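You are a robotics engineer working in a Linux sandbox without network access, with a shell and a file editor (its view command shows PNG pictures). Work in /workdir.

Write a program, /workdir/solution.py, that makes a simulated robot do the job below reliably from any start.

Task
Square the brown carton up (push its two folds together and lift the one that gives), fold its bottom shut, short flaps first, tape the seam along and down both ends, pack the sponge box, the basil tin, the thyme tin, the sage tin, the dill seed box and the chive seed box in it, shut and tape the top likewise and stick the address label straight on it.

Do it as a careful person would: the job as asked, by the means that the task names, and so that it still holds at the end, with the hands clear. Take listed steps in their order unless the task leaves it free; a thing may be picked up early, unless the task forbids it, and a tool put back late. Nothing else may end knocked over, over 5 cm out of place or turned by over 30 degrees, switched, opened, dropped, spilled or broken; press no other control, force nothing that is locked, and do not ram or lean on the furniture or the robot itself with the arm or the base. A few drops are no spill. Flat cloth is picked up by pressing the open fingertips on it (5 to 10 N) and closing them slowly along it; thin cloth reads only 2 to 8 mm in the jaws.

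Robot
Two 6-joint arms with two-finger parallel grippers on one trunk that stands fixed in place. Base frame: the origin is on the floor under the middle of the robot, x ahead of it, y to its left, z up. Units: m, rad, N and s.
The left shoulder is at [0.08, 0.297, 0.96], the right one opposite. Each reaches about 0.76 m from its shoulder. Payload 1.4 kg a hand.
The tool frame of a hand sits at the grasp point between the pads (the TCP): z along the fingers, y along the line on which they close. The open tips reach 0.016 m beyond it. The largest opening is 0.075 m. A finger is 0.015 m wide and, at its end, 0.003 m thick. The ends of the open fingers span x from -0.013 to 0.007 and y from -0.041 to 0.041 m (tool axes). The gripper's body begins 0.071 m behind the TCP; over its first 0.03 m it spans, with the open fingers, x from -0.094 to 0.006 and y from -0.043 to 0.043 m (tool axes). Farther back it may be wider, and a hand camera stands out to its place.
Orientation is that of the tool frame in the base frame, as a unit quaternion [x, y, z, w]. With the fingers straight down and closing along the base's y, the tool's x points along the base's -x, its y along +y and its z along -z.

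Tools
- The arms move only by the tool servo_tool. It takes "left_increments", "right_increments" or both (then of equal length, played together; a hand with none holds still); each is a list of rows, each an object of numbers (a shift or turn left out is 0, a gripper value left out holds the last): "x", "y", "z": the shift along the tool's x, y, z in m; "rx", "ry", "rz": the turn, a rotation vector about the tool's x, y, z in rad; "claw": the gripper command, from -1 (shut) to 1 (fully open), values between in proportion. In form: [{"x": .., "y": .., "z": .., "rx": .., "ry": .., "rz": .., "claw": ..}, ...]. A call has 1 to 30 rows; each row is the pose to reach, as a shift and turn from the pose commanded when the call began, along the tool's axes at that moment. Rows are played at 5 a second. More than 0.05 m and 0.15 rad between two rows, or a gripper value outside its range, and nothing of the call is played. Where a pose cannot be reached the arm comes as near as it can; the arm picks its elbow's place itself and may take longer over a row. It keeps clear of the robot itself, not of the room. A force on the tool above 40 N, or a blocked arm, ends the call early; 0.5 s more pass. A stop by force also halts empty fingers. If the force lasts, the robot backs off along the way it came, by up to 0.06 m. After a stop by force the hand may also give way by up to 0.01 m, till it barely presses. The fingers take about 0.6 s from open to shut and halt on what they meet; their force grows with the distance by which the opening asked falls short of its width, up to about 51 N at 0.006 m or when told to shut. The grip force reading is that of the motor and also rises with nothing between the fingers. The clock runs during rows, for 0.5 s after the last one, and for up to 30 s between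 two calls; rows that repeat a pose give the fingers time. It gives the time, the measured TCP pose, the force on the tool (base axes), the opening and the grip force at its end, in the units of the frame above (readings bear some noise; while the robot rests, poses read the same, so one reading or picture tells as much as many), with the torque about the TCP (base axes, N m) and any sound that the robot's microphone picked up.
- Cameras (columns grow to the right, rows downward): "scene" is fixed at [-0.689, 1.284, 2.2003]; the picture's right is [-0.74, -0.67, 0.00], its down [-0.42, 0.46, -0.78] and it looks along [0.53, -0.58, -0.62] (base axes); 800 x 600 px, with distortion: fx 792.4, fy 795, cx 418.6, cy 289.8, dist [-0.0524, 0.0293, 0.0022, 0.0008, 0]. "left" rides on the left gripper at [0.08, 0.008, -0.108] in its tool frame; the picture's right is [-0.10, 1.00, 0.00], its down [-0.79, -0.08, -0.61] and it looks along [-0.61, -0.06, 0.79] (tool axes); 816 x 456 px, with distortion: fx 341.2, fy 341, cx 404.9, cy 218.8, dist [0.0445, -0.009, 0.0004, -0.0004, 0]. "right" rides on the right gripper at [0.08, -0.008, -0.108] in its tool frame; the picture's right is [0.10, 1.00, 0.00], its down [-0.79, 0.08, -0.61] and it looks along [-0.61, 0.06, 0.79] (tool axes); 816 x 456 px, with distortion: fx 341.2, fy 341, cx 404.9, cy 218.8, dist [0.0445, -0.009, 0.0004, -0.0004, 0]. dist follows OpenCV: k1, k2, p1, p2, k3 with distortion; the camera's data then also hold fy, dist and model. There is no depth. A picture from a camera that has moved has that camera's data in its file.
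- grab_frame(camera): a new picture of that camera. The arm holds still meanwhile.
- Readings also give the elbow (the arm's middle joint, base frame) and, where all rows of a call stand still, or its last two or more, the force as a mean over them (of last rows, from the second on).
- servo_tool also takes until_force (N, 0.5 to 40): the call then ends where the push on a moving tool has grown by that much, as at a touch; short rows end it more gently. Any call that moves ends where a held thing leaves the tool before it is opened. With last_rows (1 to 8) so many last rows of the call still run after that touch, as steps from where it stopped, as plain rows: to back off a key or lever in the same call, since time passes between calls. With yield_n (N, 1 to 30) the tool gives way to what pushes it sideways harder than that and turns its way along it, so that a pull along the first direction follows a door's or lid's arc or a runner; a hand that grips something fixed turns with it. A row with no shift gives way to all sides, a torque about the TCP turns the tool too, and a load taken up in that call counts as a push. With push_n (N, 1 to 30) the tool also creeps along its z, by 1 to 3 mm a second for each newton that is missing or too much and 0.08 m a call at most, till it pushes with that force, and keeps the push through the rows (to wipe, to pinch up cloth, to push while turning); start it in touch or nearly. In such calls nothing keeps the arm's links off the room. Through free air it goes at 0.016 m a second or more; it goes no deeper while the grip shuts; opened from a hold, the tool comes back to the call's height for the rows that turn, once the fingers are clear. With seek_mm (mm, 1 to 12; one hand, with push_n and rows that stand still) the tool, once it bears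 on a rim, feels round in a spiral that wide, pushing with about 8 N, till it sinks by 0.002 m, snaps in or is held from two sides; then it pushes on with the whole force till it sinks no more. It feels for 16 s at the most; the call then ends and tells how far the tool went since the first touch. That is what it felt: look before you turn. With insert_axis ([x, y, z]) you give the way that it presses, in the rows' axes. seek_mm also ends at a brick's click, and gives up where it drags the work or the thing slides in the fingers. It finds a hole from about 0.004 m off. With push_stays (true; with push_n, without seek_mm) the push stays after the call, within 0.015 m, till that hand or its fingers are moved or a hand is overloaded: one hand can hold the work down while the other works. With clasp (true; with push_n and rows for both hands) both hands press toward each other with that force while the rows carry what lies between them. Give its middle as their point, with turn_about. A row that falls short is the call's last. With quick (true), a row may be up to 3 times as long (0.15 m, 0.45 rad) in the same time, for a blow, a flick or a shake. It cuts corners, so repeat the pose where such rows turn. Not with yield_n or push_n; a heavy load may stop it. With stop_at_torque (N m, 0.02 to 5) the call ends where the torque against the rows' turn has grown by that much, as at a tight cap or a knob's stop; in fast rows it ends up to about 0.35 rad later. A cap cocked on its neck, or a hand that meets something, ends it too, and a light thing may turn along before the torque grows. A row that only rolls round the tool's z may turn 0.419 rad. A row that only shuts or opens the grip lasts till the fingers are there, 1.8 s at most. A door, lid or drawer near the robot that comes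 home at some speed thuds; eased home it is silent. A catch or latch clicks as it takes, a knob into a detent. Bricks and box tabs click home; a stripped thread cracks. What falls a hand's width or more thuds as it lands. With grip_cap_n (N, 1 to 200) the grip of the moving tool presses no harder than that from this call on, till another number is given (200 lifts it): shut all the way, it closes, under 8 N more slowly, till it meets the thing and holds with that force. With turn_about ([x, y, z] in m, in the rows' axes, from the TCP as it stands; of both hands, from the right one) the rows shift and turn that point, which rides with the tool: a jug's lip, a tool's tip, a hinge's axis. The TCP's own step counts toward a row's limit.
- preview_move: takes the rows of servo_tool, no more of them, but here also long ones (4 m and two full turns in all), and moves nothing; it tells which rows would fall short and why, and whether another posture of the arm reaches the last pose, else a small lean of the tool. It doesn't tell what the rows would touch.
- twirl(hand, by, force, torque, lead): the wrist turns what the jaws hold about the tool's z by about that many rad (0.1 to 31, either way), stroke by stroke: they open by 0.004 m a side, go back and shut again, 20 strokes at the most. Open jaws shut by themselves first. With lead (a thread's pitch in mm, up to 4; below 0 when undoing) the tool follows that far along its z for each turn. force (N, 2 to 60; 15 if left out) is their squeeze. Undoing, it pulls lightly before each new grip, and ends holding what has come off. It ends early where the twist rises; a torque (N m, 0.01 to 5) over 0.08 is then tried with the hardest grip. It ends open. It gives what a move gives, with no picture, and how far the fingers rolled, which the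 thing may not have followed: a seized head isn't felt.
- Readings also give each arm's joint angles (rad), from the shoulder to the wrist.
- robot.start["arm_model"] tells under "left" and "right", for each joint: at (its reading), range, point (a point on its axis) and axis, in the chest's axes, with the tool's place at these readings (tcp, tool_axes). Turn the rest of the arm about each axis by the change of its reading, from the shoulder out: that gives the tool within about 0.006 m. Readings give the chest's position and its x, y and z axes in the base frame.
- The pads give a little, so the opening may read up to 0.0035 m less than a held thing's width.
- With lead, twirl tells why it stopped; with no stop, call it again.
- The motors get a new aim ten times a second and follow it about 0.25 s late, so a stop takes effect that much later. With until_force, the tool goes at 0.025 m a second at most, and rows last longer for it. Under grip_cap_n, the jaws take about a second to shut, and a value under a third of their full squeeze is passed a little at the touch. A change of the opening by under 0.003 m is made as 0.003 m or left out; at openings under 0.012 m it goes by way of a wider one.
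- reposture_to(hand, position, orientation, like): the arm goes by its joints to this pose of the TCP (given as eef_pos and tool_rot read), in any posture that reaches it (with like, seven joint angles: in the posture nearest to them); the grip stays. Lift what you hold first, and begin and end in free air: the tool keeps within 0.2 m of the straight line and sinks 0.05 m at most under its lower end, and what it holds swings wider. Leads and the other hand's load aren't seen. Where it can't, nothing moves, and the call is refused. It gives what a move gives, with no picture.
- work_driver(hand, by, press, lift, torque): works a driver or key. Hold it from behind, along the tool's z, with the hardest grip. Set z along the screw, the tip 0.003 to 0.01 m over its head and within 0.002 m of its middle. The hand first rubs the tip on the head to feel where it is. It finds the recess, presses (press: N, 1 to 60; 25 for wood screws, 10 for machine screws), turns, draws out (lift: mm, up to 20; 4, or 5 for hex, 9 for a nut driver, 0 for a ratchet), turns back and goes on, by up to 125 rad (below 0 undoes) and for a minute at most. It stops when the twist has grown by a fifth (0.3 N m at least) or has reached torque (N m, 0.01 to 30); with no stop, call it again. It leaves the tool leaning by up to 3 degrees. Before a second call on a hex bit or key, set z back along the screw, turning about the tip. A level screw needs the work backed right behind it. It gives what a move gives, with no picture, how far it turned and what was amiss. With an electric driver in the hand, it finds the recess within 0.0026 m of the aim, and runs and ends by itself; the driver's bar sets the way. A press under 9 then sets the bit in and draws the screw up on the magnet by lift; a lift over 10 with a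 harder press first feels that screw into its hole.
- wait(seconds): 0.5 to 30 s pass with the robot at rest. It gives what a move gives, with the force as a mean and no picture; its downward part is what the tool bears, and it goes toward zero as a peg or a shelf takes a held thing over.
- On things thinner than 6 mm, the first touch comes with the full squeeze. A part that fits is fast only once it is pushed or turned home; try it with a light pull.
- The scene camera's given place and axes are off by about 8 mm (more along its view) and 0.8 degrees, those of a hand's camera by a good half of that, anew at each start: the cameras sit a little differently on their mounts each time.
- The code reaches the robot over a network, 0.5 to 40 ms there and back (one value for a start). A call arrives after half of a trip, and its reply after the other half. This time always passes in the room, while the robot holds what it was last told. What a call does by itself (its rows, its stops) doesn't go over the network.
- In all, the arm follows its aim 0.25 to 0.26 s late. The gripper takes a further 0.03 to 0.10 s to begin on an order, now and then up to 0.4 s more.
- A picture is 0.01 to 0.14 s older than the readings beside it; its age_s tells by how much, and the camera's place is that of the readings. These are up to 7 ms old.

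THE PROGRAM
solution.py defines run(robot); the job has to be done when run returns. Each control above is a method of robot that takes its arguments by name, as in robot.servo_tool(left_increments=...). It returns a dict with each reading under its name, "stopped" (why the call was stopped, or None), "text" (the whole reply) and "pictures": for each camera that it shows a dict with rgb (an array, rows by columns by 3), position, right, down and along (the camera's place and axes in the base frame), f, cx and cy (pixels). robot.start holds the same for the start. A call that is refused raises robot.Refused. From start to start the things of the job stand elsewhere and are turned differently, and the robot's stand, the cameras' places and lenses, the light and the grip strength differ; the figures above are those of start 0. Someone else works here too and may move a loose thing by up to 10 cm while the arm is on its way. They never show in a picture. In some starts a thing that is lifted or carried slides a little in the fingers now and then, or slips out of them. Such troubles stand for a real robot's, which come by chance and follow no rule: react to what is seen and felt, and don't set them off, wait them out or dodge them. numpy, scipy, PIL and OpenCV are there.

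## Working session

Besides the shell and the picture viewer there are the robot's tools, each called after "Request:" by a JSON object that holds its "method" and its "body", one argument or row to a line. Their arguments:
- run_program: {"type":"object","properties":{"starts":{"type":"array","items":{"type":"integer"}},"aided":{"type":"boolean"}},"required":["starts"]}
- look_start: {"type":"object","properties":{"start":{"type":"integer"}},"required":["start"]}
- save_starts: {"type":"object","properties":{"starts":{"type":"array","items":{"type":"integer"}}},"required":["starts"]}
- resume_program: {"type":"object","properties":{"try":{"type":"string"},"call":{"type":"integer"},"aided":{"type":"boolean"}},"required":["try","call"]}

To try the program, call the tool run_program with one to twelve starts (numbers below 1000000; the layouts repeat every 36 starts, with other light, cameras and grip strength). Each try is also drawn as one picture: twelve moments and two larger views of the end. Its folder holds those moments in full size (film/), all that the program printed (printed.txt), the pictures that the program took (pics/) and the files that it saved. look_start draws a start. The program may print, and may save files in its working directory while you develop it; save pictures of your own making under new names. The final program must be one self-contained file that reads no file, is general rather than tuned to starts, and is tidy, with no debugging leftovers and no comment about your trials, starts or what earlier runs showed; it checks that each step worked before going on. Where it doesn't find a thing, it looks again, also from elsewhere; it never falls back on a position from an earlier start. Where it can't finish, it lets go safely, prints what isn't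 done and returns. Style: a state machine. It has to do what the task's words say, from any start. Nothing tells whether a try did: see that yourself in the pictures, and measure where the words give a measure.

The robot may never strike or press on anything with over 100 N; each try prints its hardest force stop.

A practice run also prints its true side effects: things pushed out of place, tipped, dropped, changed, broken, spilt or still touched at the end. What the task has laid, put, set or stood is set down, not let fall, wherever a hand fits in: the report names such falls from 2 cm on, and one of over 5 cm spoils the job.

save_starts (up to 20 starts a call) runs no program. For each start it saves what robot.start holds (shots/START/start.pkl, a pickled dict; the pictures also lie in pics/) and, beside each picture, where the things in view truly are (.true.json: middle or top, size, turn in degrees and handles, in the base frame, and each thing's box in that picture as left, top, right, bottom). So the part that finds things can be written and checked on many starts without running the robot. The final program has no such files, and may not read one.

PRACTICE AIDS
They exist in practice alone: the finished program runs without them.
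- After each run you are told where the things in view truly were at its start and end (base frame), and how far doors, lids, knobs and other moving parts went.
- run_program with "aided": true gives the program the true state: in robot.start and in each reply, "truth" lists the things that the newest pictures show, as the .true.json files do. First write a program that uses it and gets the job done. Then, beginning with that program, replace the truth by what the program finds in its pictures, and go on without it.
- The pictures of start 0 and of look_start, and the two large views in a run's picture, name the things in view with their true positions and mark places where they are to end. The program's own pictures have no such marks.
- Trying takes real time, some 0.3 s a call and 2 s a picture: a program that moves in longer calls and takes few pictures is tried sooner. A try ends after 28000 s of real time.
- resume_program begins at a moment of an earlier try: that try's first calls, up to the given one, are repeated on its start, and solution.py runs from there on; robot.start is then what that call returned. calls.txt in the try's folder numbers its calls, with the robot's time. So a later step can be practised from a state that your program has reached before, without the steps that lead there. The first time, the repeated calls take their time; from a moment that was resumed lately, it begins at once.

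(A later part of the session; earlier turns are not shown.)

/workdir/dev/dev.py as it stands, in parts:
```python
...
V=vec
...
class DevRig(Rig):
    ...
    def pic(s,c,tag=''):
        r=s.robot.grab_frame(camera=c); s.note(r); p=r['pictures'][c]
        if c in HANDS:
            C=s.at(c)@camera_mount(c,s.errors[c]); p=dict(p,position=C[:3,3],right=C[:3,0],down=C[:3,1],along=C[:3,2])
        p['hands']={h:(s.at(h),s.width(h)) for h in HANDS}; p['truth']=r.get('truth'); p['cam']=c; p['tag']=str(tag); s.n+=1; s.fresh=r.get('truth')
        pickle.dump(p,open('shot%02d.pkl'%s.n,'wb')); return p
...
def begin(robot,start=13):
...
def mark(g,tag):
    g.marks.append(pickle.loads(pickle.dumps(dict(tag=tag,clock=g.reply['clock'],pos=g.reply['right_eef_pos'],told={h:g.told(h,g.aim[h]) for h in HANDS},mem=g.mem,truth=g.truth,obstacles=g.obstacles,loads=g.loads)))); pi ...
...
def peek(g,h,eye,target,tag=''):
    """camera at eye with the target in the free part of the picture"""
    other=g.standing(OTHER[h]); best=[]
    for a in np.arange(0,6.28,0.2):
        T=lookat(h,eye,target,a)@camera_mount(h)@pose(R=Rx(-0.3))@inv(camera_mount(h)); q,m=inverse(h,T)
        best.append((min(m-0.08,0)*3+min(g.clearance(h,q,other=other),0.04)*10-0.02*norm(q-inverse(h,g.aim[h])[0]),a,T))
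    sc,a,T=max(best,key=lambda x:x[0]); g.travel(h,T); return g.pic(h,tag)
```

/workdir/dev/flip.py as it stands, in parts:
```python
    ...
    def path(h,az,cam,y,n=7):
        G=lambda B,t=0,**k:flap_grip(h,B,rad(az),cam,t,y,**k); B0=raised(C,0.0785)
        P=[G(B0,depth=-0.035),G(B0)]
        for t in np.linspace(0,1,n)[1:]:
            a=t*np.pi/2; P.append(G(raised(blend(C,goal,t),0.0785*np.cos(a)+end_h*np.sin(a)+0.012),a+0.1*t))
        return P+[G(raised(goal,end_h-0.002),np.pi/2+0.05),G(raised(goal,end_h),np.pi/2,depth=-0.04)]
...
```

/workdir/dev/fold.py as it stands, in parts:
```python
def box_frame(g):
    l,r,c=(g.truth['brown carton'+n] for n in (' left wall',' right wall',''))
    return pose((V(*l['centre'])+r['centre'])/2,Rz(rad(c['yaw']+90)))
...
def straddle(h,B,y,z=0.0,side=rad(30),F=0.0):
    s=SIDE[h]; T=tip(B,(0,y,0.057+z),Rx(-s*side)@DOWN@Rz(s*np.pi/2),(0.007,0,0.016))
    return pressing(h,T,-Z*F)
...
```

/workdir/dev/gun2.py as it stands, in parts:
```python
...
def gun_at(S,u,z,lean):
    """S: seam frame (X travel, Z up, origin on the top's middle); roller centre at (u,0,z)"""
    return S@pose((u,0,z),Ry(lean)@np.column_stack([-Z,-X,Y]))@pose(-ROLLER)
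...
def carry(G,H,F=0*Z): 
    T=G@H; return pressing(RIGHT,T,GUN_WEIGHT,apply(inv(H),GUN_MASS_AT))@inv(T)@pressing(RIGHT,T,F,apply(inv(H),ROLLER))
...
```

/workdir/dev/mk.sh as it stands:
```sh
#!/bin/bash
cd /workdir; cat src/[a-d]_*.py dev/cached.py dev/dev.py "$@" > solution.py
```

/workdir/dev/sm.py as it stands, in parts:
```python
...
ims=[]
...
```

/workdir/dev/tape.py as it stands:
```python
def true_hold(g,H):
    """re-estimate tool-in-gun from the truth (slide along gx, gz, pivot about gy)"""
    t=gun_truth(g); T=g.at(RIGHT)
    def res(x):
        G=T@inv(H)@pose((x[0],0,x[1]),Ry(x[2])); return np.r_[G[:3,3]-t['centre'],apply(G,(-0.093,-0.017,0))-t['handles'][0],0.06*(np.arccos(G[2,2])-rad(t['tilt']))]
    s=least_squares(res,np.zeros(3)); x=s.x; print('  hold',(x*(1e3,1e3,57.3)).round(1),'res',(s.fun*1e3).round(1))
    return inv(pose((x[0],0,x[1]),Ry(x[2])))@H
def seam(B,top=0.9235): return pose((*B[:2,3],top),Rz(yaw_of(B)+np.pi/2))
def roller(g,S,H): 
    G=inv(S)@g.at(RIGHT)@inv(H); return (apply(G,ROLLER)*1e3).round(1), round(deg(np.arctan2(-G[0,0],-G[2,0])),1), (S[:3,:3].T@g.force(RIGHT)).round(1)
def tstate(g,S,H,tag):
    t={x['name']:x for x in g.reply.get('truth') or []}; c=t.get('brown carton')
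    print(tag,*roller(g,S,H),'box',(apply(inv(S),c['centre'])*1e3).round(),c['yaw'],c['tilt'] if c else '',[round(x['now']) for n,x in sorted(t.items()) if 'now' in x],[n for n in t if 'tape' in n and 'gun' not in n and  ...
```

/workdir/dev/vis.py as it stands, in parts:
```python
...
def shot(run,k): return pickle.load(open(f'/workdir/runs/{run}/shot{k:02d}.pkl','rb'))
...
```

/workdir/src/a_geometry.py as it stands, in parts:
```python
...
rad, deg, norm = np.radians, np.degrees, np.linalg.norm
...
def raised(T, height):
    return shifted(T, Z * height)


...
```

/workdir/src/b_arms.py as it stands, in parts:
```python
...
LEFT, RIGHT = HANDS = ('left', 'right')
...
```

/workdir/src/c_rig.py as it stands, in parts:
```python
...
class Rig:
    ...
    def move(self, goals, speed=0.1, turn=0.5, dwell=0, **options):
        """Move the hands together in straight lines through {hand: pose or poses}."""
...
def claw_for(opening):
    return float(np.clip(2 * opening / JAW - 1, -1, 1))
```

View /tmp/m.png

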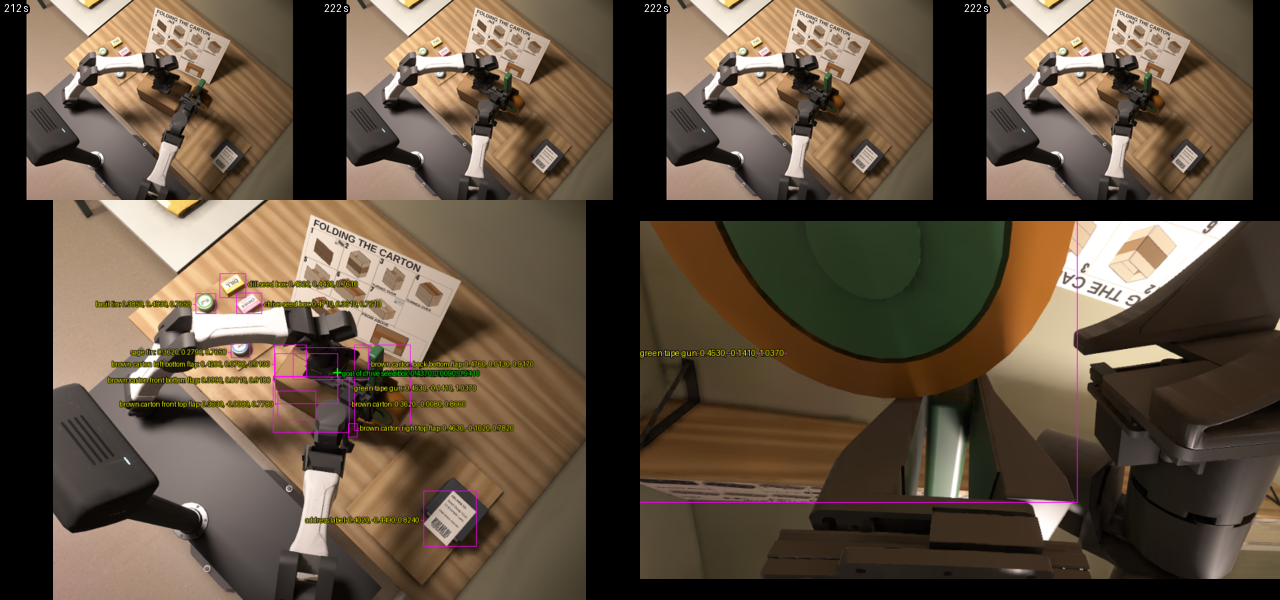

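```bash
cd /workdir && grep -n "199" runs/051_start13/calls.txt; cat > dev/e16.py <<'EOF'
def run(robot):
    g=begin(robot); B=g.mem['B']; H=g.mem['H']; S=seam(B,0.920)
    def gun(u,z,lean=0,F=(0,0,0)): return carry(gun_at(S,u,z,rad(lean)),H,S[:3,:3]@F)
    g.move({LEFT:[straddle(LEFT,B,0.0,0.02),straddle(LEFT,B,0.075,0.02),straddle(LEFT,B,0.075,0.005),straddle(LEFT,B,0.075,0,F=16)]},speed=0.05,dwell=2); tstate(g,S,H,'held')
    g.move({RIGHT:gun(-0.125,-0.05,F=(3.5,0,0))},speed=0.02,dwell=3); tstate(g,S,H,'wall')
    g.move({RIGHT:gun(-0.125,-0.005,F=(3,0,2))},speed=0.03,dwell=1); tstate(g,S,H,'edge')
    g.move({RIGHT:[gun(-0.122,0.018,F=(0,0,2)),gun(-0.10,0.018,F=(2,0,0))]},speed=0.03,dwell=1); tstate(g,S,H,'over'); g.pic(LEFT)
    g.move({RIGHT:gun(-0.095,0.0115,F=(2,0,-5))},speed=0.02,dwell=2); tstate(g,S,H,'top'); mark(g,'top')
    for u in (-0.07,-0.04):
        g.move({RIGHT:gun(u,0.0115,F=(2,0,-6))},speed=0.03,dwell=2); tstate(g,S,H,u)
    g.pic(LEFT)
    g.move({LEFT:[straddle(LEFT,B,0.075,0.03),straddle(LEFT,B,0.16,0.07)]},speed=0.05,dwell=2); tstate(g,S,H,'left off'); g.pic(LEFT); mark(g,'off')
    g.move({LEFT:straddle(LEFT,B,0.40,0.07)},speed=0.15)
    for u,l in ((0,0),(0.04,20),(0.07,40),(0.10,55)):
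        g.move({RIGHT:gun(u,0.0115,l,F=(2,0,-5))},speed=0.04,turn=0.3,dwell=2); tstate(g,S,H,u)
    g.pic('scene'); g.pic(LEFT); mark(g,'end')
EOF
dev/mk.sh dev/flip1.py dev/fold.py dev/gun2.py dev/tape.py dev/e16.py
```

```text
88:88 199.4 s servo_tool
89:89 199.4 s grab_frame
90:90 199.4 s grab_frame
```

Request:
{"method": "resume_program", "body": {
  "try": "051_start13",
  "call": 90,
  "aided": true
}}

```text
start 13: the program ran to its end; ended at 238 s after 18 calls; force stops 0; side effects: pa gun is still touched; picture: runs/052_start13/film.png
truly, at the start (base frame, m): brown carton middle [0.397, 0.074, 0.742], turned -80.0 degrees; sponge box middle [0.458, 0.271, 0.77], turned 175.0 degrees; brown carton inside top [0.353, 0.067, 0.818], turned -80.0 degrees; basil tin middle [0.385, 0.453, 0.765], turned 164.0 degrees; thyme tin middle [0.373, 0.366, 0.765], turned 172.0 degrees; sage tin middle [0.361, 0.279, 0.765], turned -180.0 degrees; dill seed box middle [0.482, 0.442, 0.761], turned 169.0 degrees; chive seed box middle [0.471, 0.36, 0.761], turned 172.0 degrees; address label middle [0.402, -0.449, 0.824], turned -90.0 degrees; brown carton front bottom flap middle [0.309, 0.059, 0.742], turned to 0.0 degrees (shut 90.0, open 0.0); brown carton left bottom flap middle [0.307, 0.094, 0.748], turned to 0.0 degrees (shut 90.0, open 0.0); brown carton back bottom flap middle [0.334, -0.089, 0.751], turned to 0.0 degrees (shut 90.0, open 0.0); goods board middle [0.423, 0.359, 0.744], turned 172.0 degrees; brown carton left wall middle [0.391, 0.109, 0.748], turned to 2.0 degrees (shut 90.0, open 0.0); brown carton back wall middle [0.422, -0.074, 0.751], turned to 178.0 degrees (shut 90.0, open 0.0); brown carton left top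 flap middle [0.474, 0.123, 0.748], turned to 0.0 degrees (shut 90.0, open 0.0)
truly, at the end (base frame, m): brown carton middle [0.32, 0.264, 0.907], turned -78.0 degrees; brown carton inside top [0.386, 0.316, 0.933], turned -78.0 degrees; basil tin middle [0.385, 0.454, 0.765], turned 164.0 degrees; dill seed box middle [0.482, 0.442, 0.761], turned 170.0 degrees; address label middle [0.402, -0.449, 0.824], turned -90.0 degrees; brown carton right wall middle [0.409, 0.215, 1.001], turned to 87.5 degrees (shut 90.0, open 0.0); green tape gun middle [0.402, 0.181, 1.044], turned -78.0 degrees; brown carton right bottom flap middle [0.397, 0.274, 0.997], turned to 90.4 degrees (shut 90.0, open 0.0); brown carton front bottom flap middle [0.336, 0.329, 0.95], turned to 52.3 degrees (shut 90.0, open 0.0); brown carton back bottom flap middle [0.427, 0.346, 0.956], turned to 52.5 degrees (shut 90.0, open 0.0); brown carton right top flap middle [0.424, 0.151, 0.948], turned to 5.5 degrees (shut 90.0, open 0.0); brown carton left bottom flap middle [0.376, 0.359, 0.878], turned to 88.7 degrees (shut 90.0, open 0.0); brown carton back wall middle [0.47, 0.295, 0.913], turned to 92.5 degrees (shut 90.0, open 0.0); brown carton front top flap middle [0.337, 0.194, 0.855], turned to 1.3 degrees (shut 90.0, open 0.0); brown carton left wall middle [0.381, 0.343, 0.819], turned to 87.5 degrees (shut 90.0, open 0.0); brown carton back top flap middle [0.486, 0.224, 0.861], turned to 0.5 degrees (shut 90.0, open 0.0)
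truly, parts that move: brown carton front bottom flap turns from 90 (shut) to 0 (open) degrees: 0 at the start, 0 to 87.4 on the way, 52.3 at the end; brown carton left bottom flap turns from 90 (shut) to 0 (open) degrees: 0 at the start, 0 to 89.6 on the way, 88.7 at the end; brown carton back bottom flap turns from 90 (shut) to 0 (open) degrees: 0 at the start, 0 to 87.2 on the way, 52.5 at the end; brown carton left wall turns from 90 (shut) to 0 (open) degrees: 2 at the start, 2 to 87.5 on the way, 87.5 at the end; brown carton back wall turns from 90 (shut) to 0 (open) degrees: 178 at the start, 92 to 178 on the way, 92.5 at the end; brown carton left top flap turns from 90 (shut) to 0 (open) degrees: 0 at the start, 0 to 0 on the way, 0 at the end; brown carton right bottom flap turns from 90 (shut) to 0 (open) degrees: 91 at the start, 90.4 to 91 on the way, 90.4 at the end; brown carton right wall turns from 90 (shut) to 0 (open) degrees: 87.4 at the start, 87.4 to 88 on the way, 87.5 at the end
 resumed 051 near
held [-139.3    3.6  -56.5] -0.0 [-0.6  0.9 -2.3] box [ 68.  71. -54.] -78.0 90 [87, 1, 92, 87, 2, 90, 91, 0, 88] []
wall [-100.6    2.9  -47.1] -3.5 [-0.8  0.9 -4.8] box [ 68.  71. -54.] -78.0 90 [87, 1, 92, 87, 2, 90, 91, 0, 88] []
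edge [-99.9  -5.8   9.7] -4.1 [-0.6 -1.4 -4.7] box [ 68.  71. -54.] -78.0 90 [87, 1, 92, 87, 2, 90, 91, 0, 88] []
over [-85.7   1.5  19. ] -2.0 [-1.3  2.2 -5.3] box [ 68.  71. -54.] -78.0 90 [87, 1, 92, 87, 2, 90, 91, 0, 88] []
top [-91.   25.6 -16.4] 0.5 [-1.   0.3 -3.8] box [ 69.  72. -54.] -78.0 90 [87, 1, 92, 87, 2, 90, 91, 88] []
MARK top 215.5
-0.07 [-69.8  30.9 -25. ] 1.8 [-1.3  0.7 -5.4] box [ 69.  72. -54.] -78.0 90 [87, 1, 92, 87, 2, 90, 91, 88] []
-0.04 [-54.6  29.6 -28. ] 4.5 [-4.5  1.9 -6.1] box [ 70.  72. -54.] -78.0 90 [87, 0, 92, 87, 2, 90, 91, 88] []
left off [-49.1  30.1 -26.9] 3.5 [-2.4  0.9 -4.7] box [ 78.  73. -54.] -78.0 90 [53, 1, 92, 53, 1, 89, 91, 88] []
MARK off 223.6
  limit left -0.07
0 [ -6.1  22.7 -17.2] 3.1 [-3.7  3.3 -4.2] box [140.  87. -48.] -89.0 90 [53, 93, 53, 89, 87, 91, 0, 87] []
0.04 [45.   9.3 -3.3] 20.2 [-2.9  2.1 -4.3] box [205.  72. -18.] -90.0 91 [53, 93, 53, 89, 87, 91, 0, 87] []
0.07 [70.8  2.5  1.6] 39.7 [-6.3  3.7 -2.4] box [241.  62. -13.] -90.0 91 [53, 0, 93, 52, 89, 87, 91, 6, 87] []
0.1 [111.6  -0.6  -4. ] 51.3 [-7.2  4.2 -2.8] box [286.  60. -13.] -78.0 90 [52, 92, 52, 1, 89, 88, 90, 6, 88] []
MARK end 237.4
```

```bash
cd /workdir && cat runs/052_start13/printed.txt; python dev/sm.py 052 -c 2 -s 0.75 -crop 200 100 560 380
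```

```text
 resumed 051 near
held [-139.3    3.6  -56.5] -0.0 [-0.6  0.9 -2.3] box [ 68.  71. -54.] -78.0 90 [87, 1, 92, 87, 2, 90, 91, 0, 88] []
wall [-100.6    2.9  -47.1] -3.5 [-0.8  0.9 -4.8] box [ 68.  71. -54.] -78.0 90 [87, 1, 92, 87, 2, 90, 91, 0, 88] []
edge [-99.9  -5.8   9.7] -4.1 [-0.6 -1.4 -4.7] box [ 68.  71. -54.] -78.0 90 [87, 1, 92, 87, 2, 90, 91, 0, 88] []
over [-85.7   1.5  19. ] -2.0 [-1.3  2.2 -5.3] box [ 68.  71. -54.] -78.0 90 [87, 1, 92, 87, 2, 90, 91, 0, 88] []
top [-91.   25.6 -16.4] 0.5 [-1.   0.3 -3.8] box [ 69.  72. -54.] -78.0 90 [87, 1, 92, 87, 2, 90, 91, 88] []
MARK top 215.5
-0.07 [-69.8  30.9 -25. ] 1.8 [-1.3  0.7 -5.4] box [ 69.  72. -54.] -78.0 90 [87, 1, 92, 87, 2, 90, 91, 88] []
-0.04 [-54.6  29.6 -28. ] 4.5 [-4.5  1.9 -6.1] box [ 70.  72. -54.] -78.0 90 [87, 0, 92, 87, 2, 90, 91, 88] []
left off [-49.1  30.1 -26.9] 3.5 [-2.4  0.9 -4.7] box [ 78.  73. -54.] -78.0 90 [53, 1, 92, 53, 1, 89, 91, 88] []
MARK off 223.6
  limit left -0.07
0 [ -6.1  22.7 -17.2] 3.1 [-3.7  3.3 -4.2] box [140.  87. -48.] -89.0 90 [53, 93, 53, 89, 87, 91, 0, 87] []
0.04 [45.   9.3 -3.3] 20.2 [-2.9  2.1 -4.3] box [205.  72. -18.] -90.0 91 [53, 93, 53, 89, 87, 91, 0, 87] []
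0.07 [70.8  2.5  1.6] 39.7 [-6.3  3.7 -2.4] box [241.  62. -13.] -90.0 91 [53, 0, 93, 52, 89, 87, 91, 6, 87] []
0.1 [111.6  -0.6  -4. ] 51.3 [-7.2  4.2 -2.8] box [286.  60. -13.] -78.0 90 [52, 92, 52, 1, 89, 88, 90, 6, 88] []
MARK end 237.4
```

View /tmp/m.png

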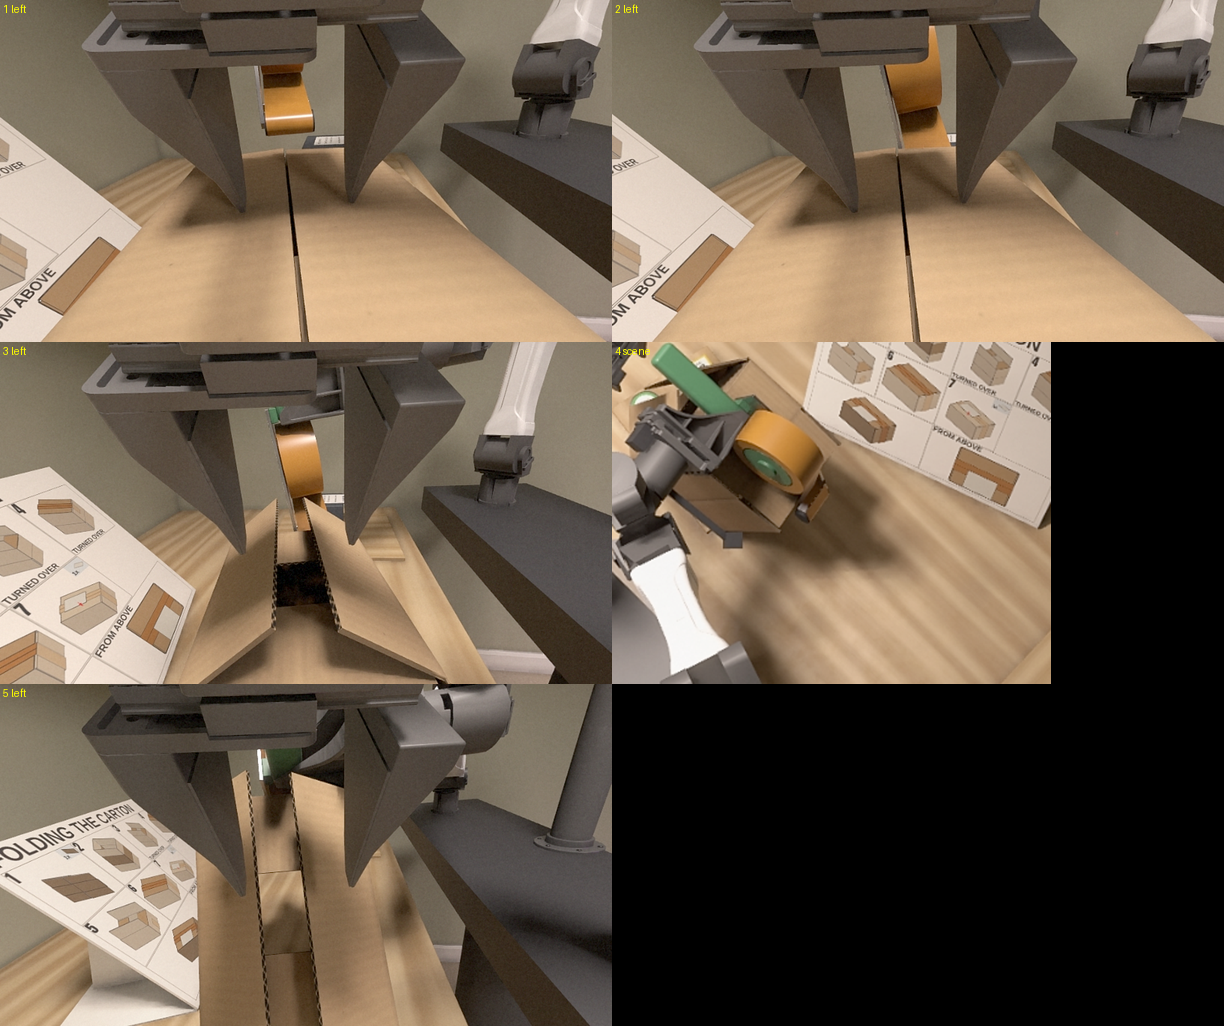

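```bash
cd /workdir && cat > dev/e16.py <<'EOF'
def run(robot):
    g=begin(robot); g.pic('scene'); B=box_frame(g); S=seam(B,0.920); H=true_hold(g,REV); g.mem.update(B=B,H=H)
    def gun(u,z,lean=0,F=(0,0,0)): return carry(gun_at(S,u,z,rad(lean)),H,S[:3,:3]@F)
    g.move({RIGHT:gun(-0.145,-0.045),LEFT:straddle(LEFT,B,0.07,0.07)},speed=0.05,dwell=2,claw={LEFT:claw_for(0.055)}); tstate(g,S,H,'pre')
    g.move({LEFT:[straddle(LEFT,B,0.07,0.005),straddle(LEFT,B,0.07,0,F=16)]},speed=0.05,dwell=2); tstate(g,S,H,'held'); mark(g,'near')
    g.move({RIGHT:gun(-0.125,-0.048,F=(3.5,0,0))},speed=0.02,dwell=3); tstate(g,S,H,'wall')
    g.move({RIGHT:gun(-0.125,-0.005,F=(3,0,2))},speed=0.03,dwell=1); tstate(g,S,H,'edge')
    g.move({RIGHT:[gun(-0.122,0.018,F=(0,0,2)),gun(-0.10,0.018,F=(2,0,0))]},speed=0.03,dwell=1); tstate(g,S,H,'over'); g.pic(LEFT)
    g.move({RIGHT:gun(-0.095,0.0115,F=(2,0,-5))},speed=0.02,dwell=2); tstate(g,S,H,'top'); mark(g,'top')
    for u in (-0.07,-0.04):
        g.move({RIGHT:gun(u,0.0115,F=(2,0,-6))},speed=0.03,dwell=2); tstate(g,S,H,u)
    g.pic(LEFT)
    g.move({LEFT:[straddle(LEFT,B,0.07,0.06),straddle(LEFT,B,0.16,0.07)]},speed=0.05,dwell=2); tstate(g,S,H,'left off'); g.pic(LEFT); mark(g,'off')
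EOF
dev/mk.sh dev/flip1.py dev/fold.py dev/gun2.py dev/tape.py dev/e16.py
```

```text
(no output)
```

Request:
{"method": "resume_program", "body": {
  "try": "049_start13",
  "call": 82,
  "aided": true
}}

```text
start 13: the program ran to its end; ended at 217 s after 13 calls; force stops 0; side effects: pa gun is still touched; picture: runs/053_start13/film.png
truly, at the start (base frame, m): brown carton middle [0.397, 0.074, 0.742], turned -80.0 degrees; sponge box middle [0.458, 0.271, 0.77], turned 175.0 degrees; brown carton inside top [0.353, 0.067, 0.818], turned -80.0 degrees; basil tin middle [0.385, 0.453, 0.765], turned 164.0 degrees; thyme tin middle [0.373, 0.366, 0.765], turned 172.0 degrees; sage tin middle [0.361, 0.279, 0.765], turned -180.0 degrees; dill seed box middle [0.482, 0.442, 0.761], turned 169.0 degrees; chive seed box middle [0.471, 0.36, 0.761], turned 172.0 degrees; address label middle [0.402, -0.449, 0.824], turned -90.0 degrees; brown carton front bottom flap middle [0.309, 0.059, 0.742], turned to 0.0 degrees (shut 90.0, open 0.0); brown carton left bottom flap middle [0.307, 0.094, 0.748], turned to 0.0 degrees (shut 90.0, open 0.0); brown carton back bottom flap middle [0.334, -0.089, 0.751], turned to 0.0 degrees (shut 90.0, open 0.0); goods board middle [0.423, 0.359, 0.744], turned 172.0 degrees; brown carton left wall middle [0.391, 0.109, 0.748], turned to 2.0 degrees (shut 90.0, open 0.0); brown carton back wall middle [0.422, -0.074, 0.751], turned to 178.0 degrees (shut 90.0, open 0.0); brown carton left top flap middle [0.474, 0.123, 0.748], turned to 0.0 degrees (shut 90.0, open 0.0)
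truly, at the end (base frame, m): brown carton middle [0.364, -0.011, 0.866], turned -77.0 degrees; sponge box middle [0.458, 0.272, 0.77], turned 175.0 degrees; brown carton inside top [0.439, 0.007, 0.911], turned -77.0 degrees; basil tin middle [0.385, 0.453, 0.765], turned 164.0 degrees; thyme tin middle [0.373, 0.366, 0.765], turned 172.0 degrees; sage tin middle [0.362, 0.279, 0.765], turned -180.0 degrees; chive seed box middle [0.471, 0.361, 0.761], turned 172.0 degrees; address label middle [0.402, -0.449, 0.824], turned -90.0 degrees; green tape gun middle [0.457, -0.086, 1.07], turned 113.0 degrees; brown carton left bottom flap middle [0.421, 0.075, 0.913], turned to 90.0 degrees (shut 90.0, open 0.0); brown carton left wall middle [0.414, 0.113, 0.866], turned to 87.7 degrees (shut 90.0, open 0.0); brown carton right bottom flap middle [0.457, -0.068, 0.913], turned to 90.9 degrees (shut 90.0, open 0.0); brown carton front bottom flap middle [0.401, -0.002, 0.917], turned to 90.3 degrees (shut 90.0, open 0.0); brown carton back bottom flap middle [0.477, 0.01, 0.917], turned to 90.3 degrees (shut 90.0, open 0.0); brown carton back wall middle [0.515, 0.018, 0.866], turned to 92.3 degrees (shut 90.0, open 0.0); brown carton right wall middle [0.464, -0.105, 0.866], turned to 87.7 degrees (shut 90.0, open 0.0)
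truly, parts that move: brown carton front bottom flap turns from 90 (shut) to 0 (open) degrees: 0 at the start, 0 to 90.3 on the way, 90.3 at the end; brown carton left bottom flap turns from 90 (shut) to 0 (open) degrees: 0 at the start, 0 to 90 on the way, 90 at the end; brown carton back bottom flap turns from 90 (shut) to 0 (open) degrees: 0 at the start, 0 to 90.3 on the way, 90.3 at the end; brown carton left wall turns from 90 (shut) to 0 (open) degrees: 2 at the start, 2 to 87.8 on the way, 87.7 at the end; brown carton back wall turns from 90 (shut) to 0 (open) degrees: 178 at the start, 92.1 to 178 on the way, 92.3 at the end; brown carton left top flap turns from 90 (shut) to 0 (open) degrees: 0 at the start, 0 to 0 on the way, 0 at the end; brown carton right bottom flap turns from 90 (shut) to 0 (open) degrees: 91 at the start, 90.9 to 91 on the way, 90.9 at the end; brown carton right wall turns from 90 (shut) to 0 (open) degrees: 87.4 at the start, 87.4 to 87.9 on the way, 87.7 at the end
 resumed 049 ready
  hold [-22.8  -0.6   0. ] res [-0.2  1.3  0.5 -0.4  1.4 -0.5 -0.2]
pre [-144.4    4.4  -49.4] 0.0 [-1.1  1.2 -1.9] box [  1.  73. -54.] -78.0 90 [53, 0, 93, 52, 2, 89, 91, 87] []
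held [-144.2    4.3  -49.4] -0.1 [-0.6  0.9 -1.4] box [  3.  74. -51.] -78.0 90 [87, 0, 92, 87, 2, 90, 91, 88] []
MARK near 196.8
wall [-118.7    1.3  -49.8] -0.7 [-3.1  2.3 -4. ] box [  6.  73. -49.] -77.0 90 [89, 0, 92, 90, 2, 90, 91, 88] []
edge [-115.5   -8.1    6. ] -1.5 [-2.2 -1.6 -6.6] box [  7.  73. -49.] -77.0 90 [90, 0, 92, 90, 2, 90, 91, 88] []
over [-85.6  -0.3  19.8] -2.0 [-1.7  2.9 -6. ] box [  7.  73. -49.] -77.0 90 [89, 0, 92, 90, 2, 90, 91, 88] []
top [-84.2   4.6   8.6] -1.8 [-1.1  2.6 -0.2] box [  8.  74. -54.] -77.0 90 [90, 0, 92, 90, 2, 90, 88, 91] []
MARK top 208.2
-0.07 [-59.3   5.2   8. ] -1.7 [-3.1  1.8  0.2] box [  8.  74. -54.] -77.0 90 [90, 0, 92, 90, 2, 90, 88, 91] []
-0.04 [-29.6   4.    7.9] -1.6 [-2.9  2.4 -0.1] box [  8.  74. -54.] -77.0 90 [90, 0, 92, 90, 2, 90, 88, 91] []
left off [-29.3   3.9   8. ] -1.6 [-3.1  1.1  0.1] box [  8.  74. -54.] -77.0 90 [90, 92, 90, 2, 90, 88, 91, 88] []
MARK off 216.9
```

```bash
cd /workdir && head -4 runs/053_start13/printed.txt; python dev/sm.py 053 2 3 4 -c 2 -s 0.8 -crop 200 100 560 380
```

```text
 resumed 049 ready
  hold [-22.8  -0.6   0. ] res [-0.2  1.3  0.5 -0.4  1.4 -0.5 -0.2]
pre [-144.4    4.4  -49.4] 0.0 [-1.1  1.2 -1.9] box [  1.  73. -54.] -78.0 90 [53, 0, 93, 52, 2, 89, 91, 87] []
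held [-144.2    4.3  -49.4] -0.1 [-0.6  0.9 -1.4] box [  3.  74. -51.] -78.0 90 [87, 0, 92, 87, 2, 90, 91, 88] []
```

View /tmp/m.png

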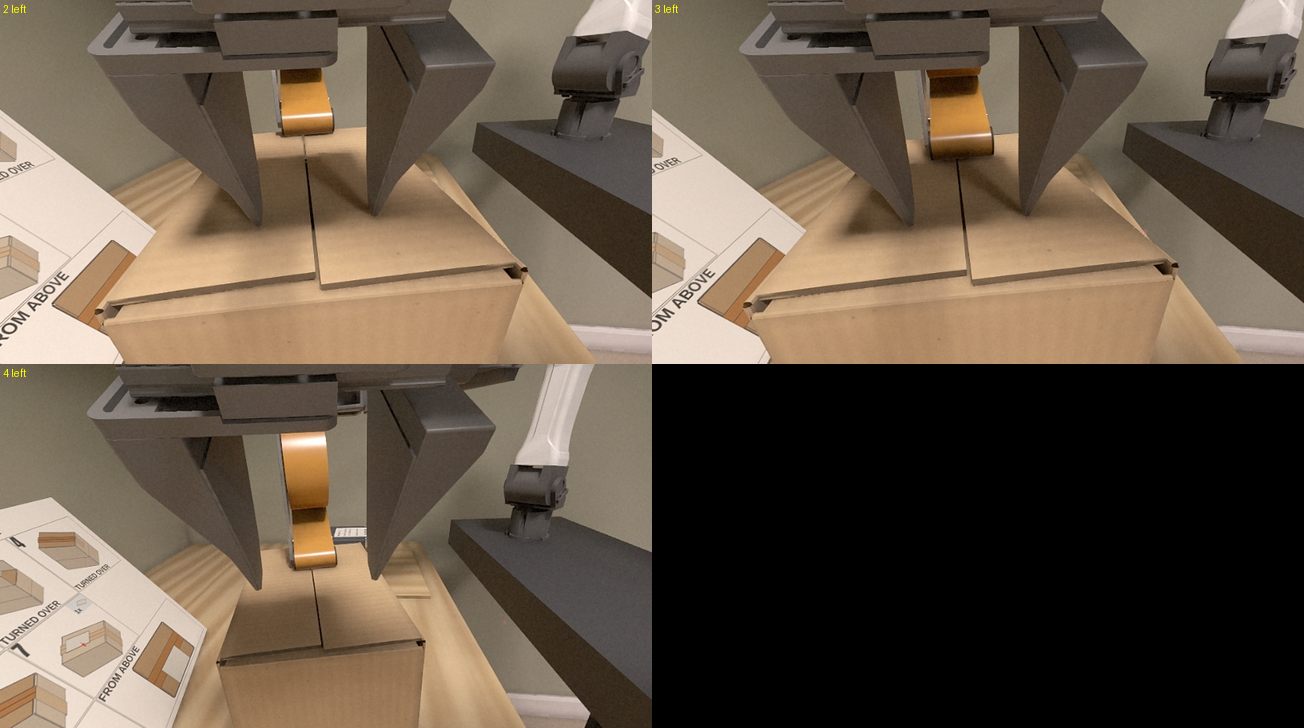

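```bash
cd /workdir && cat > dev/z.py <<'EOF'
"""zoom: python dev/z.py RUN scale k:x0,y0,x1,y1 ...   (pixels of the picture as sm.py shows it at -s 1)"""
import sys,glob; sys.path.insert(0,'/workdir/dev')
from vis import *
run=sorted(glob.glob(f'/workdir/runs/{sys.argv[1]}*'))[-1].split('/')[-1]; s=float(sys.argv[2]); ims=[]
for a in sys.argv[3:]:
    k,c=a.split(':'); p=shot(run,int(k)); im=Image.fromarray((255*(p['rgb']/255.)**0.7).astype('uint8'))
    if p['cam']!='scene' and p['down'][2]>0: im=im.rotate(180)
    im=im.crop(tuple(map(int,c.split(',')))); ims.append(im.resize((int(im.width*s),int(im.height*s)),Image.BICUBIC))
W=Image.new('RGB',(sum(i.width for i in ims),max(i.height for i in ims))); x=0
for i in ims: W.paste(i,(x,0)); x+=i.width
W.save('/tmp/m.png')
EOF
python dev/z.py 053 3 2:320,110,460,230 3:320,110,460,230 4:320,180,460,300
```

```text
(no output)
```

View /tmp/m.png

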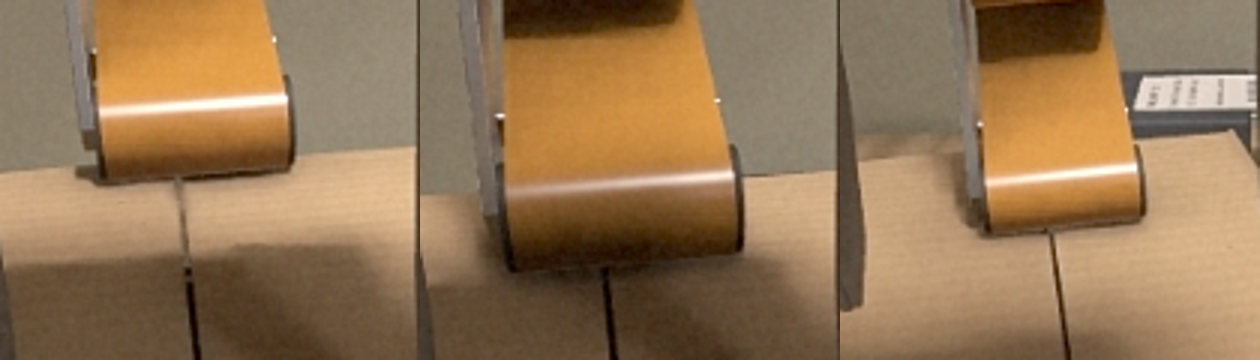

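```bash
cd /workdir && tail -1 runs/053_start13/calls.txt; cat > dev/e16.py <<'EOF'
def run(robot):
    g=begin(robot); B=box_frame(g); S=seam(B,0.919); H=g.mem['H']
    def gun(u,z,lean=0,F=(0,0,0)): return carry(gun_at(S,u,z,rad(lean)),H,S[:3,:3]@F)
    g.obstacles['carton']=(raised(B,-0.03),V(0.08,0.115,0.09))
    peek(g,LEFT,(0.50,0.50,0.92),(0.42,0.1,0.88))
    for u,l in ((0,0),(0.04,20),(0.07,40),(0.10,55)):
        g.move({RIGHT:gun(u,0.0115,l,F=(2,0,-5))},speed=0.04,turn=0.3,dwell=2); tstate(g,S,H,u)
    g.pic('scene'); g.pic(LEFT); mark(g,'end')
    g.move({RIGHT:[gun(0.11,0.0115,55,F=(2,0,-2)),gun(0.128,0.008,55,F=(2,0,0)),gun(0.13,-0.005,55,F=(0,0,-2))]},speed=0.03,dwell=2); tstate(g,S,H,'round')
    g.move({RIGHT:gun(0.125,-0.02,55,F=(-1,0,-2))},speed=0.03,dwell=2); tstate(g,S,H,'down')
    g.move({RIGHT:gun(0.125,-0.05,55,F=(-1,0,-2))},speed=0.03,dwell=2); tstate(g,S,H,'down'); g.pic('scene'); g.pic(LEFT); mark(g,'down')
EOF
dev/mk.sh dev/flip1.py dev/fold.py dev/gun2.py dev/tape.py dev/e16.py; python dev/fake.py 053_start13 off | grep -v "^[0-9a-z.]* \["
```

```text
95 217.0 s grab_frame
 resumed 053 off
MARK end 236.89999999999998
MARK down 243.39999999999995
clock 243.39999999999995 cpu 0.3092489242553711
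```

Request:
{"method": "resume_program", "body": {
  "try": "053_start13",
  "call": 95,
  "aided": true
}}

```text
start 13: the program ran to its end; ended at 244 s after 14 calls; force stops 0; side effects: pa gun is still touched; picture: runs/054_start13/film.png
truly, at the start (base frame, m): brown carton middle [0.397, 0.074, 0.742], turned -80.0 degrees; sponge box middle [0.458, 0.271, 0.77], turned 175.0 degrees; brown carton inside top [0.353, 0.067, 0.818], turned -80.0 degrees; basil tin middle [0.385, 0.453, 0.765], turned 164.0 degrees; thyme tin middle [0.373, 0.366, 0.765], turned 172.0 degrees; sage tin middle [0.361, 0.279, 0.765], turned -180.0 degrees; dill seed box middle [0.482, 0.442, 0.761], turned 169.0 degrees; chive seed box middle [0.471, 0.36, 0.761], turned 172.0 degrees; address label middle [0.402, -0.449, 0.824], turned -90.0 degrees; brown carton front bottom flap middle [0.309, 0.059, 0.742], turned to 0.0 degrees (shut 90.0, open 0.0); brown carton left bottom flap middle [0.307, 0.094, 0.748], turned to 0.0 degrees (shut 90.0, open 0.0); brown carton back bottom flap middle [0.334, -0.089, 0.751], turned to 0.0 degrees (shut 90.0, open 0.0); goods board middle [0.423, 0.359, 0.744], turned 172.0 degrees; brown carton left wall middle [0.391, 0.109, 0.748], turned to 2.0 degrees (shut 90.0, open 0.0); brown carton back wall middle [0.422, -0.074, 0.751], turned to 178.0 degrees (shut 90.0, open 0.0); brown carton left top flap middle [0.474, 0.123, 0.748], turned to 0.0 degrees (shut 90.0, open 0.0)
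truly, at the end (base frame, m): brown carton middle [0.365, -0.015, 0.866], turned -76.0 degrees; sponge box middle [0.458, 0.272, 0.77], turned 175.0 degrees; brown carton inside top [0.44, 0.003, 0.911], turned -76.0 degrees; basil tin middle [0.385, 0.453, 0.765], turned 164.0 degrees; thyme tin middle [0.373, 0.366, 0.765], turned 172.0 degrees; sage tin middle [0.362, 0.279, 0.765], turned -180.0 degrees; dill seed box middle [0.482, 0.442, 0.761], turned 170.0 degrees; chive seed box middle [0.471, 0.361, 0.761], turned 172.0 degrees; address label middle [0.402, -0.449, 0.824], turned -90.0 degrees; green tape gun middle [0.392, 0.209, 0.987], turned -78.0 degrees; brown carton left wall middle [0.414, 0.109, 0.866], turned to 87.7 degrees (shut 90.0, open 0.0); goods board middle [0.423, 0.359, 0.744], turned 172.0 degrees; brown carton left bottom flap middle [0.422, 0.071, 0.913], turned to 90.0 degrees (shut 90.0, open 0.0); brown carton left top flap middle [0.414, 0.109, 0.782], turned to 0.0 degrees (shut 90.0, open 0.0); brown carton front bottom flap middle [0.402, -0.006, 0.917], turned to 90.3 degrees (shut 90.0, open 0.0); brown carton back bottom flap middle [0.479, 0.006, 0.917], turned to 90.2 degrees (shut 90.0, open 0.0)
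truly, parts that move: brown carton front bottom flap turns from 90 (shut) to 0 (open) degrees: 0 at the start, 0 to 90.3 on the way, 90.3 at the end; brown carton left bottom flap turns from 90 (shut) to 0 (open) degrees: 0 at the start, 0 to 90 on the way, 90 at the end; brown carton back bottom flap turns from 90 (shut) to 0 (open) degrees: 0 at the start, 0 to 90.3 on the way, 90.2 at the end; brown carton left wall turns from 90 (shut) to 0 (open) degrees: 2 at the start, 2 to 87.7 on the way, 87.7 at the end; brown carton back wall turns from 90 (shut) to 0 (open) degrees: 178 at the start, 92.1 to 178 on the way, 92.3 at the end; brown carton left top flap turns from 90 (shut) to 0 (open) degrees: 0 at the start, 0 to 0 on the way, 0 at the end; brown carton right bottom flap turns from 90 (shut) to 0 (open) degrees: 91 at the start, 90.9 to 91 on the way, 90.9 at the end; brown carton right wall turns from 90 (shut) to 0 (open) degrees: 87.4 at the start, 87.4 to 87.9 on the way, 87.7 at the end
 resumed 053 off
0 [12.2  3.1  9.6] -1.8 [-3.1  3.2  0.2] box [  2.  76. -53.] -77.0 90 [90, 92, 90, 90, 91, 88] []
0.04 [56.4 -0.7 10.1] 17.2 [-3.9  1.3  0.1] box [  2.  76. -53.] -77.0 90 [90, 92, 90, 90, 88, 91] []
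0.07 [83.  -4.8  9.7] 37.5 [-1.7  0.5  1.9] box [  3.  75. -53.] -77.0 90 [90, 92, 90, 90, 88, 91] []
0.1 [109.6  -5.8   9.1] 52.8 [-6.   2.9  1.2] box [  3.  75. -53.] -77.0 90 [90, 92, 90, 90, 0, 88] []
MARK end 237.5
round [135.7  -1.  -12.5] 53.3 [-0.7  0.1 -2.7] box [  3.  75. -53.] -77.0 90 [90, 90, 90, 0, 88] []
down [123.6   3.5 -31. ] 55.0 [ 6.1 -2.4 -5.6] box [ -2.  76. -53.] -76.0 90 [90, 90, 90, 0, 88] []
down [123.7   3.4 -55. ] 54.7 [-0.2 -0.3 -1.8] box [ -2.  76. -53.] -76.0 90 [90, 90, 90, 0, 88] []
MARK down 244.3
```

```bash
cd /workdir && python dev/sm.py 054 2 3 4 5 -c 2 -s 0.8 -crop 160 80 520 360
```

```text
(no output)
```

View /tmp/m.png

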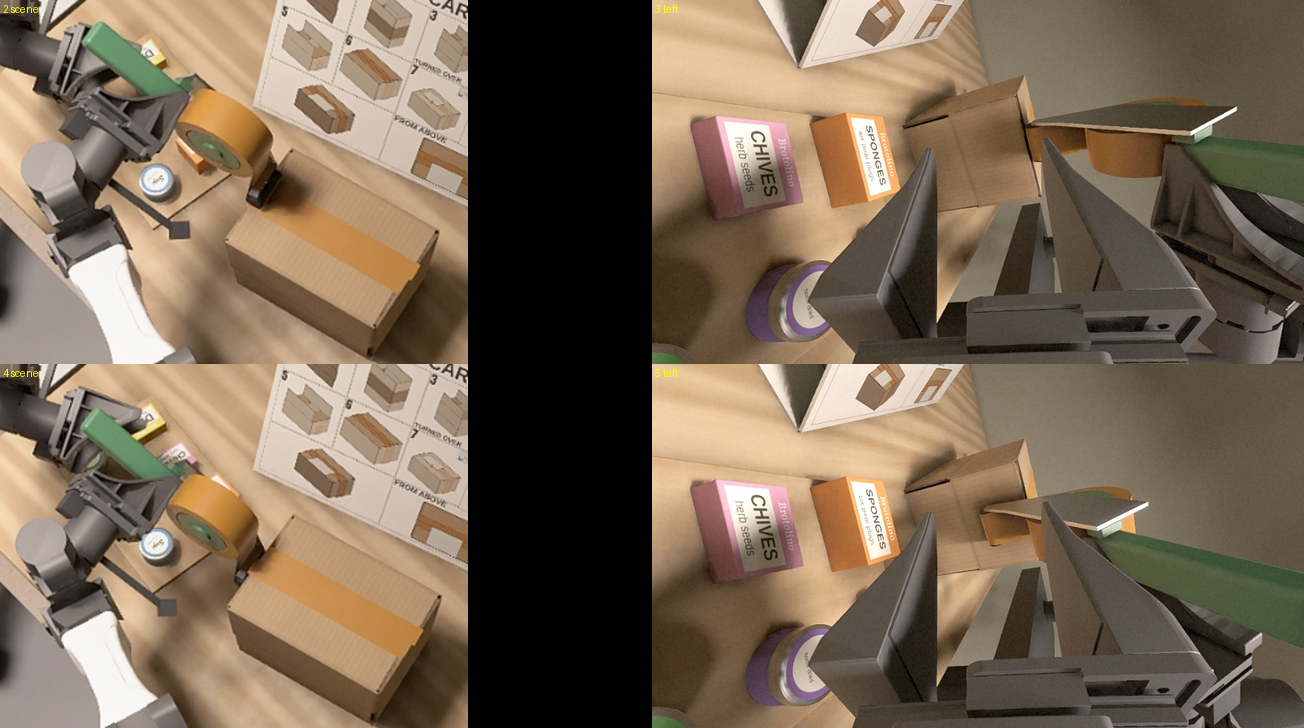

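```bash
cd /workdir && tail -1 runs/054_start13/calls.txt; cat > dev/e16.py <<'EOF'
def run(robot):
    g=begin(robot); B=box_frame(g); S=seam(B,0.919); H=g.mem['H']
    def gun(u,z,lean=0,F=(0,0,0)): return carry(gun_at(S,u,z,rad(lean)),H,S[:3,:3]@F)
    for l in (45,35,25,15):
        g.move({RIGHT:gun(0.127,-0.055,l)},speed=0.03,turn=0.2,dwell=2); tstate(g,S,H,l)
        if l in (35,15): g.pic('scene')
    g.move({RIGHT:gun(0.16,-0.055,15)},speed=0.03,turn=0.2,dwell=2); tstate(g,S,H,'away'); g.pic('scene')
    g.move({RIGHT:gun(0.17,0.02,15)},speed=0.03,turn=0.2,dwell=2); tstate(g,S,H,'up'); g.pic('scene'); g.pic(LEFT); mark(g,'cut')
EOF
dev/mk.sh dev/flip1.py dev/fold.py dev/gun2.py dev/tape.py dev/e16.py
```

```text
109 244.4 s grab_frame
```

Request:
{"method": "resume_program", "body": {
  "try": "054_start13",
  "call": 109,
  "aided": true
}}

```text
start 13: the program ran to its end; ended at 258 s after 11 calls; force stops 0; side effects: pa gun is still touched; picture: runs/055_start13/film.png
truly, at the start (base frame, m): brown carton middle [0.397, 0.074, 0.742], turned -80.0 degrees; sponge box middle [0.458, 0.271, 0.77], turned 175.0 degrees; brown carton inside top [0.353, 0.067, 0.818], turned -80.0 degrees; basil tin middle [0.385, 0.453, 0.765], turned 164.0 degrees; thyme tin middle [0.373, 0.366, 0.765], turned 172.0 degrees; sage tin middle [0.361, 0.279, 0.765], turned -180.0 degrees; dill seed box middle [0.482, 0.442, 0.761], turned 169.0 degrees; chive seed box middle [0.471, 0.36, 0.761], turned 172.0 degrees; address label middle [0.402, -0.449, 0.824], turned -90.0 degrees; brown carton front bottom flap middle [0.309, 0.059, 0.742], turned to 0.0 degrees (shut 90.0, open 0.0); brown carton left bottom flap middle [0.307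, 0.094, 0.748], turned to 0.0 degrees (shut 90.0, open 0.0); brown carton back bottom flap middle [0.334, -0.089, 0.751], turned to 0.0 degrees (shut 90.0, open 0.0); goods board middle [0.423, 0.359, 0.744], turned 172.0 degrees; brown carton left wall middle [0.391, 0.109, 0.748], turned to 2.0 degrees (shut 90.0, open 0.0); brown carton back wall middle [0.422, -0.074, 0.751], turned to 178.0 degrees (shut 90.0, open 0.0); brown carton left top flap middle [0.474, 0.123, 0.748], turned to 0.0 degrees (shut 90.0, open 0.0)
truly, at the end (base frame, m): brown carton middle [0.371, -0.04, 0.866], turned -75.0 degrees; sponge box middle [0.458, 0.272, 0.77], turned 175.0 degrees; brown carton inside top [0.445, -0.02, 0.911], turned -75.0 degrees; basil tin middle [0.385, 0.453, 0.765], turned 164.0 degrees; thyme tin middle [0.373, 0.366, 0.765], turned 172.0 degrees; sage tin middle [0.362, 0.279, 0.765], turned -180.0 degrees; dill seed box middle [0.482, 0.442, 0.761], turned 170.0 degrees; chive seed box middle [0.471, 0.361, 0.761], turned 172.0 degrees; address label middle [0.402, -0.449, 0.824], turned -90.0 degrees; green tape gun middle [0.404, 0.156, 1.082], turned -76.0 degrees; goods board middle [0.423, 0.359, 0.744], turned 172.0 degrees; brown carton left bottom flap middle [0.425, 0.048, 0.913], turned to 90.0 degrees (shut 90.0, open 0.0); brown carton left wall middle [0.417, 0.085, 0.866], turned to 87.7 degrees (shut 90.0, open 0.0); brown carton front bottom flap middle [0.407, -0.03, 0.917], turned to 90.3 degrees (shut 90.0, open 0.0); brown carton back bottom flap middle [0.484, -0.016, 0.917], turned to 90.2 degrees (shut 90.0, open 0.0); brown carton back wall middle [0.52, -0.006, 0.866], turned to 92.3 degrees (shut 90.0, open 0.0)
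truly, parts that move: brown carton front bottom flap turns from 90 (shut) to 0 (open) degrees: 0 at the start, 0 to 90.3 on the way, 90.3 at the end; brown carton left bottom flap turns from 90 (shut) to 0 (open) degrees: 0 at the start, 0 to 90 on the way, 90 at the end; brown carton back bottom flap turns from 90 (shut) to 0 (open) degrees: 0 at the start, 0 to 90.3 on the way, 90.2 at the end; brown carton left wall turns from 90 (shut) to 0 (open) degrees: 2 at the start, 2 to 87.7 on the way, 87.7 at the end; brown carton back wall turns from 90 (shut) to 0 (open) degrees: 178 at the start, 92.3 to 178 on the way, 92.3 at the end; brown carton left top flap turns from 90 (shut) to 0 (open) degrees: 0 at the start, 0 to 0 on the way, 0 at the end; brown carton right bottom flap turns from 90 (shut) to 0 (open) degrees: 90.9 at the start, 90.9 to 90.9 on the way, 90.9 at the end; brown carton right wall turns from 90 (shut) to 0 (open) degrees: 87.7 at the start, 87.7 to 87.7 on the way, 87.7 at the end
 resumed 054 down
45 [125.8   2.1 -59.5] 45.3 [ 6.1 -3.9 -5.1] box [  1.  77. -53.] -76.0 90 [90, 92, 90, 90, 0, 88] []
35 [127.7   0.7 -59. ] 35.0 [ 5.9 -2.9 -5.1] box [ -0.  77. -53.] -76.0 90 [90, 92, 90, 90, 0, 88] []
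25 [128.1   1.2 -58. ] 24.8 [ 5.2 -3.5 -3.9] box [-11.  76. -53.] -75.0 90 [90, 90, 90, 0, 88] []
15 [129.2   0.3 -56.2] 14.7 [ 1.   0.5 -5.2] box [-24.  77. -53.] -75.0 90 [90, 92, 90, 90, 88] []
away [162.1  -1.4 -55.1] 14.4 [-4.8  2.4 -4.1] box [-24.  77. -53.] -75.0 90 [90, 90, 90, 0, 88] []
up [171.4  -0.3  15.1] 14.8 [-0.6 -0.2 -6.7] box [-24.  77. -53.] -75.0 90 [90, 92, 90, 90, 0, 88] []
MARK cut 258.1
```

```bash
cd /workdir && python dev/sm.py 055 -c 3 -s 0.7 -crop 200 140 480 340
```

```text
(no output)
```

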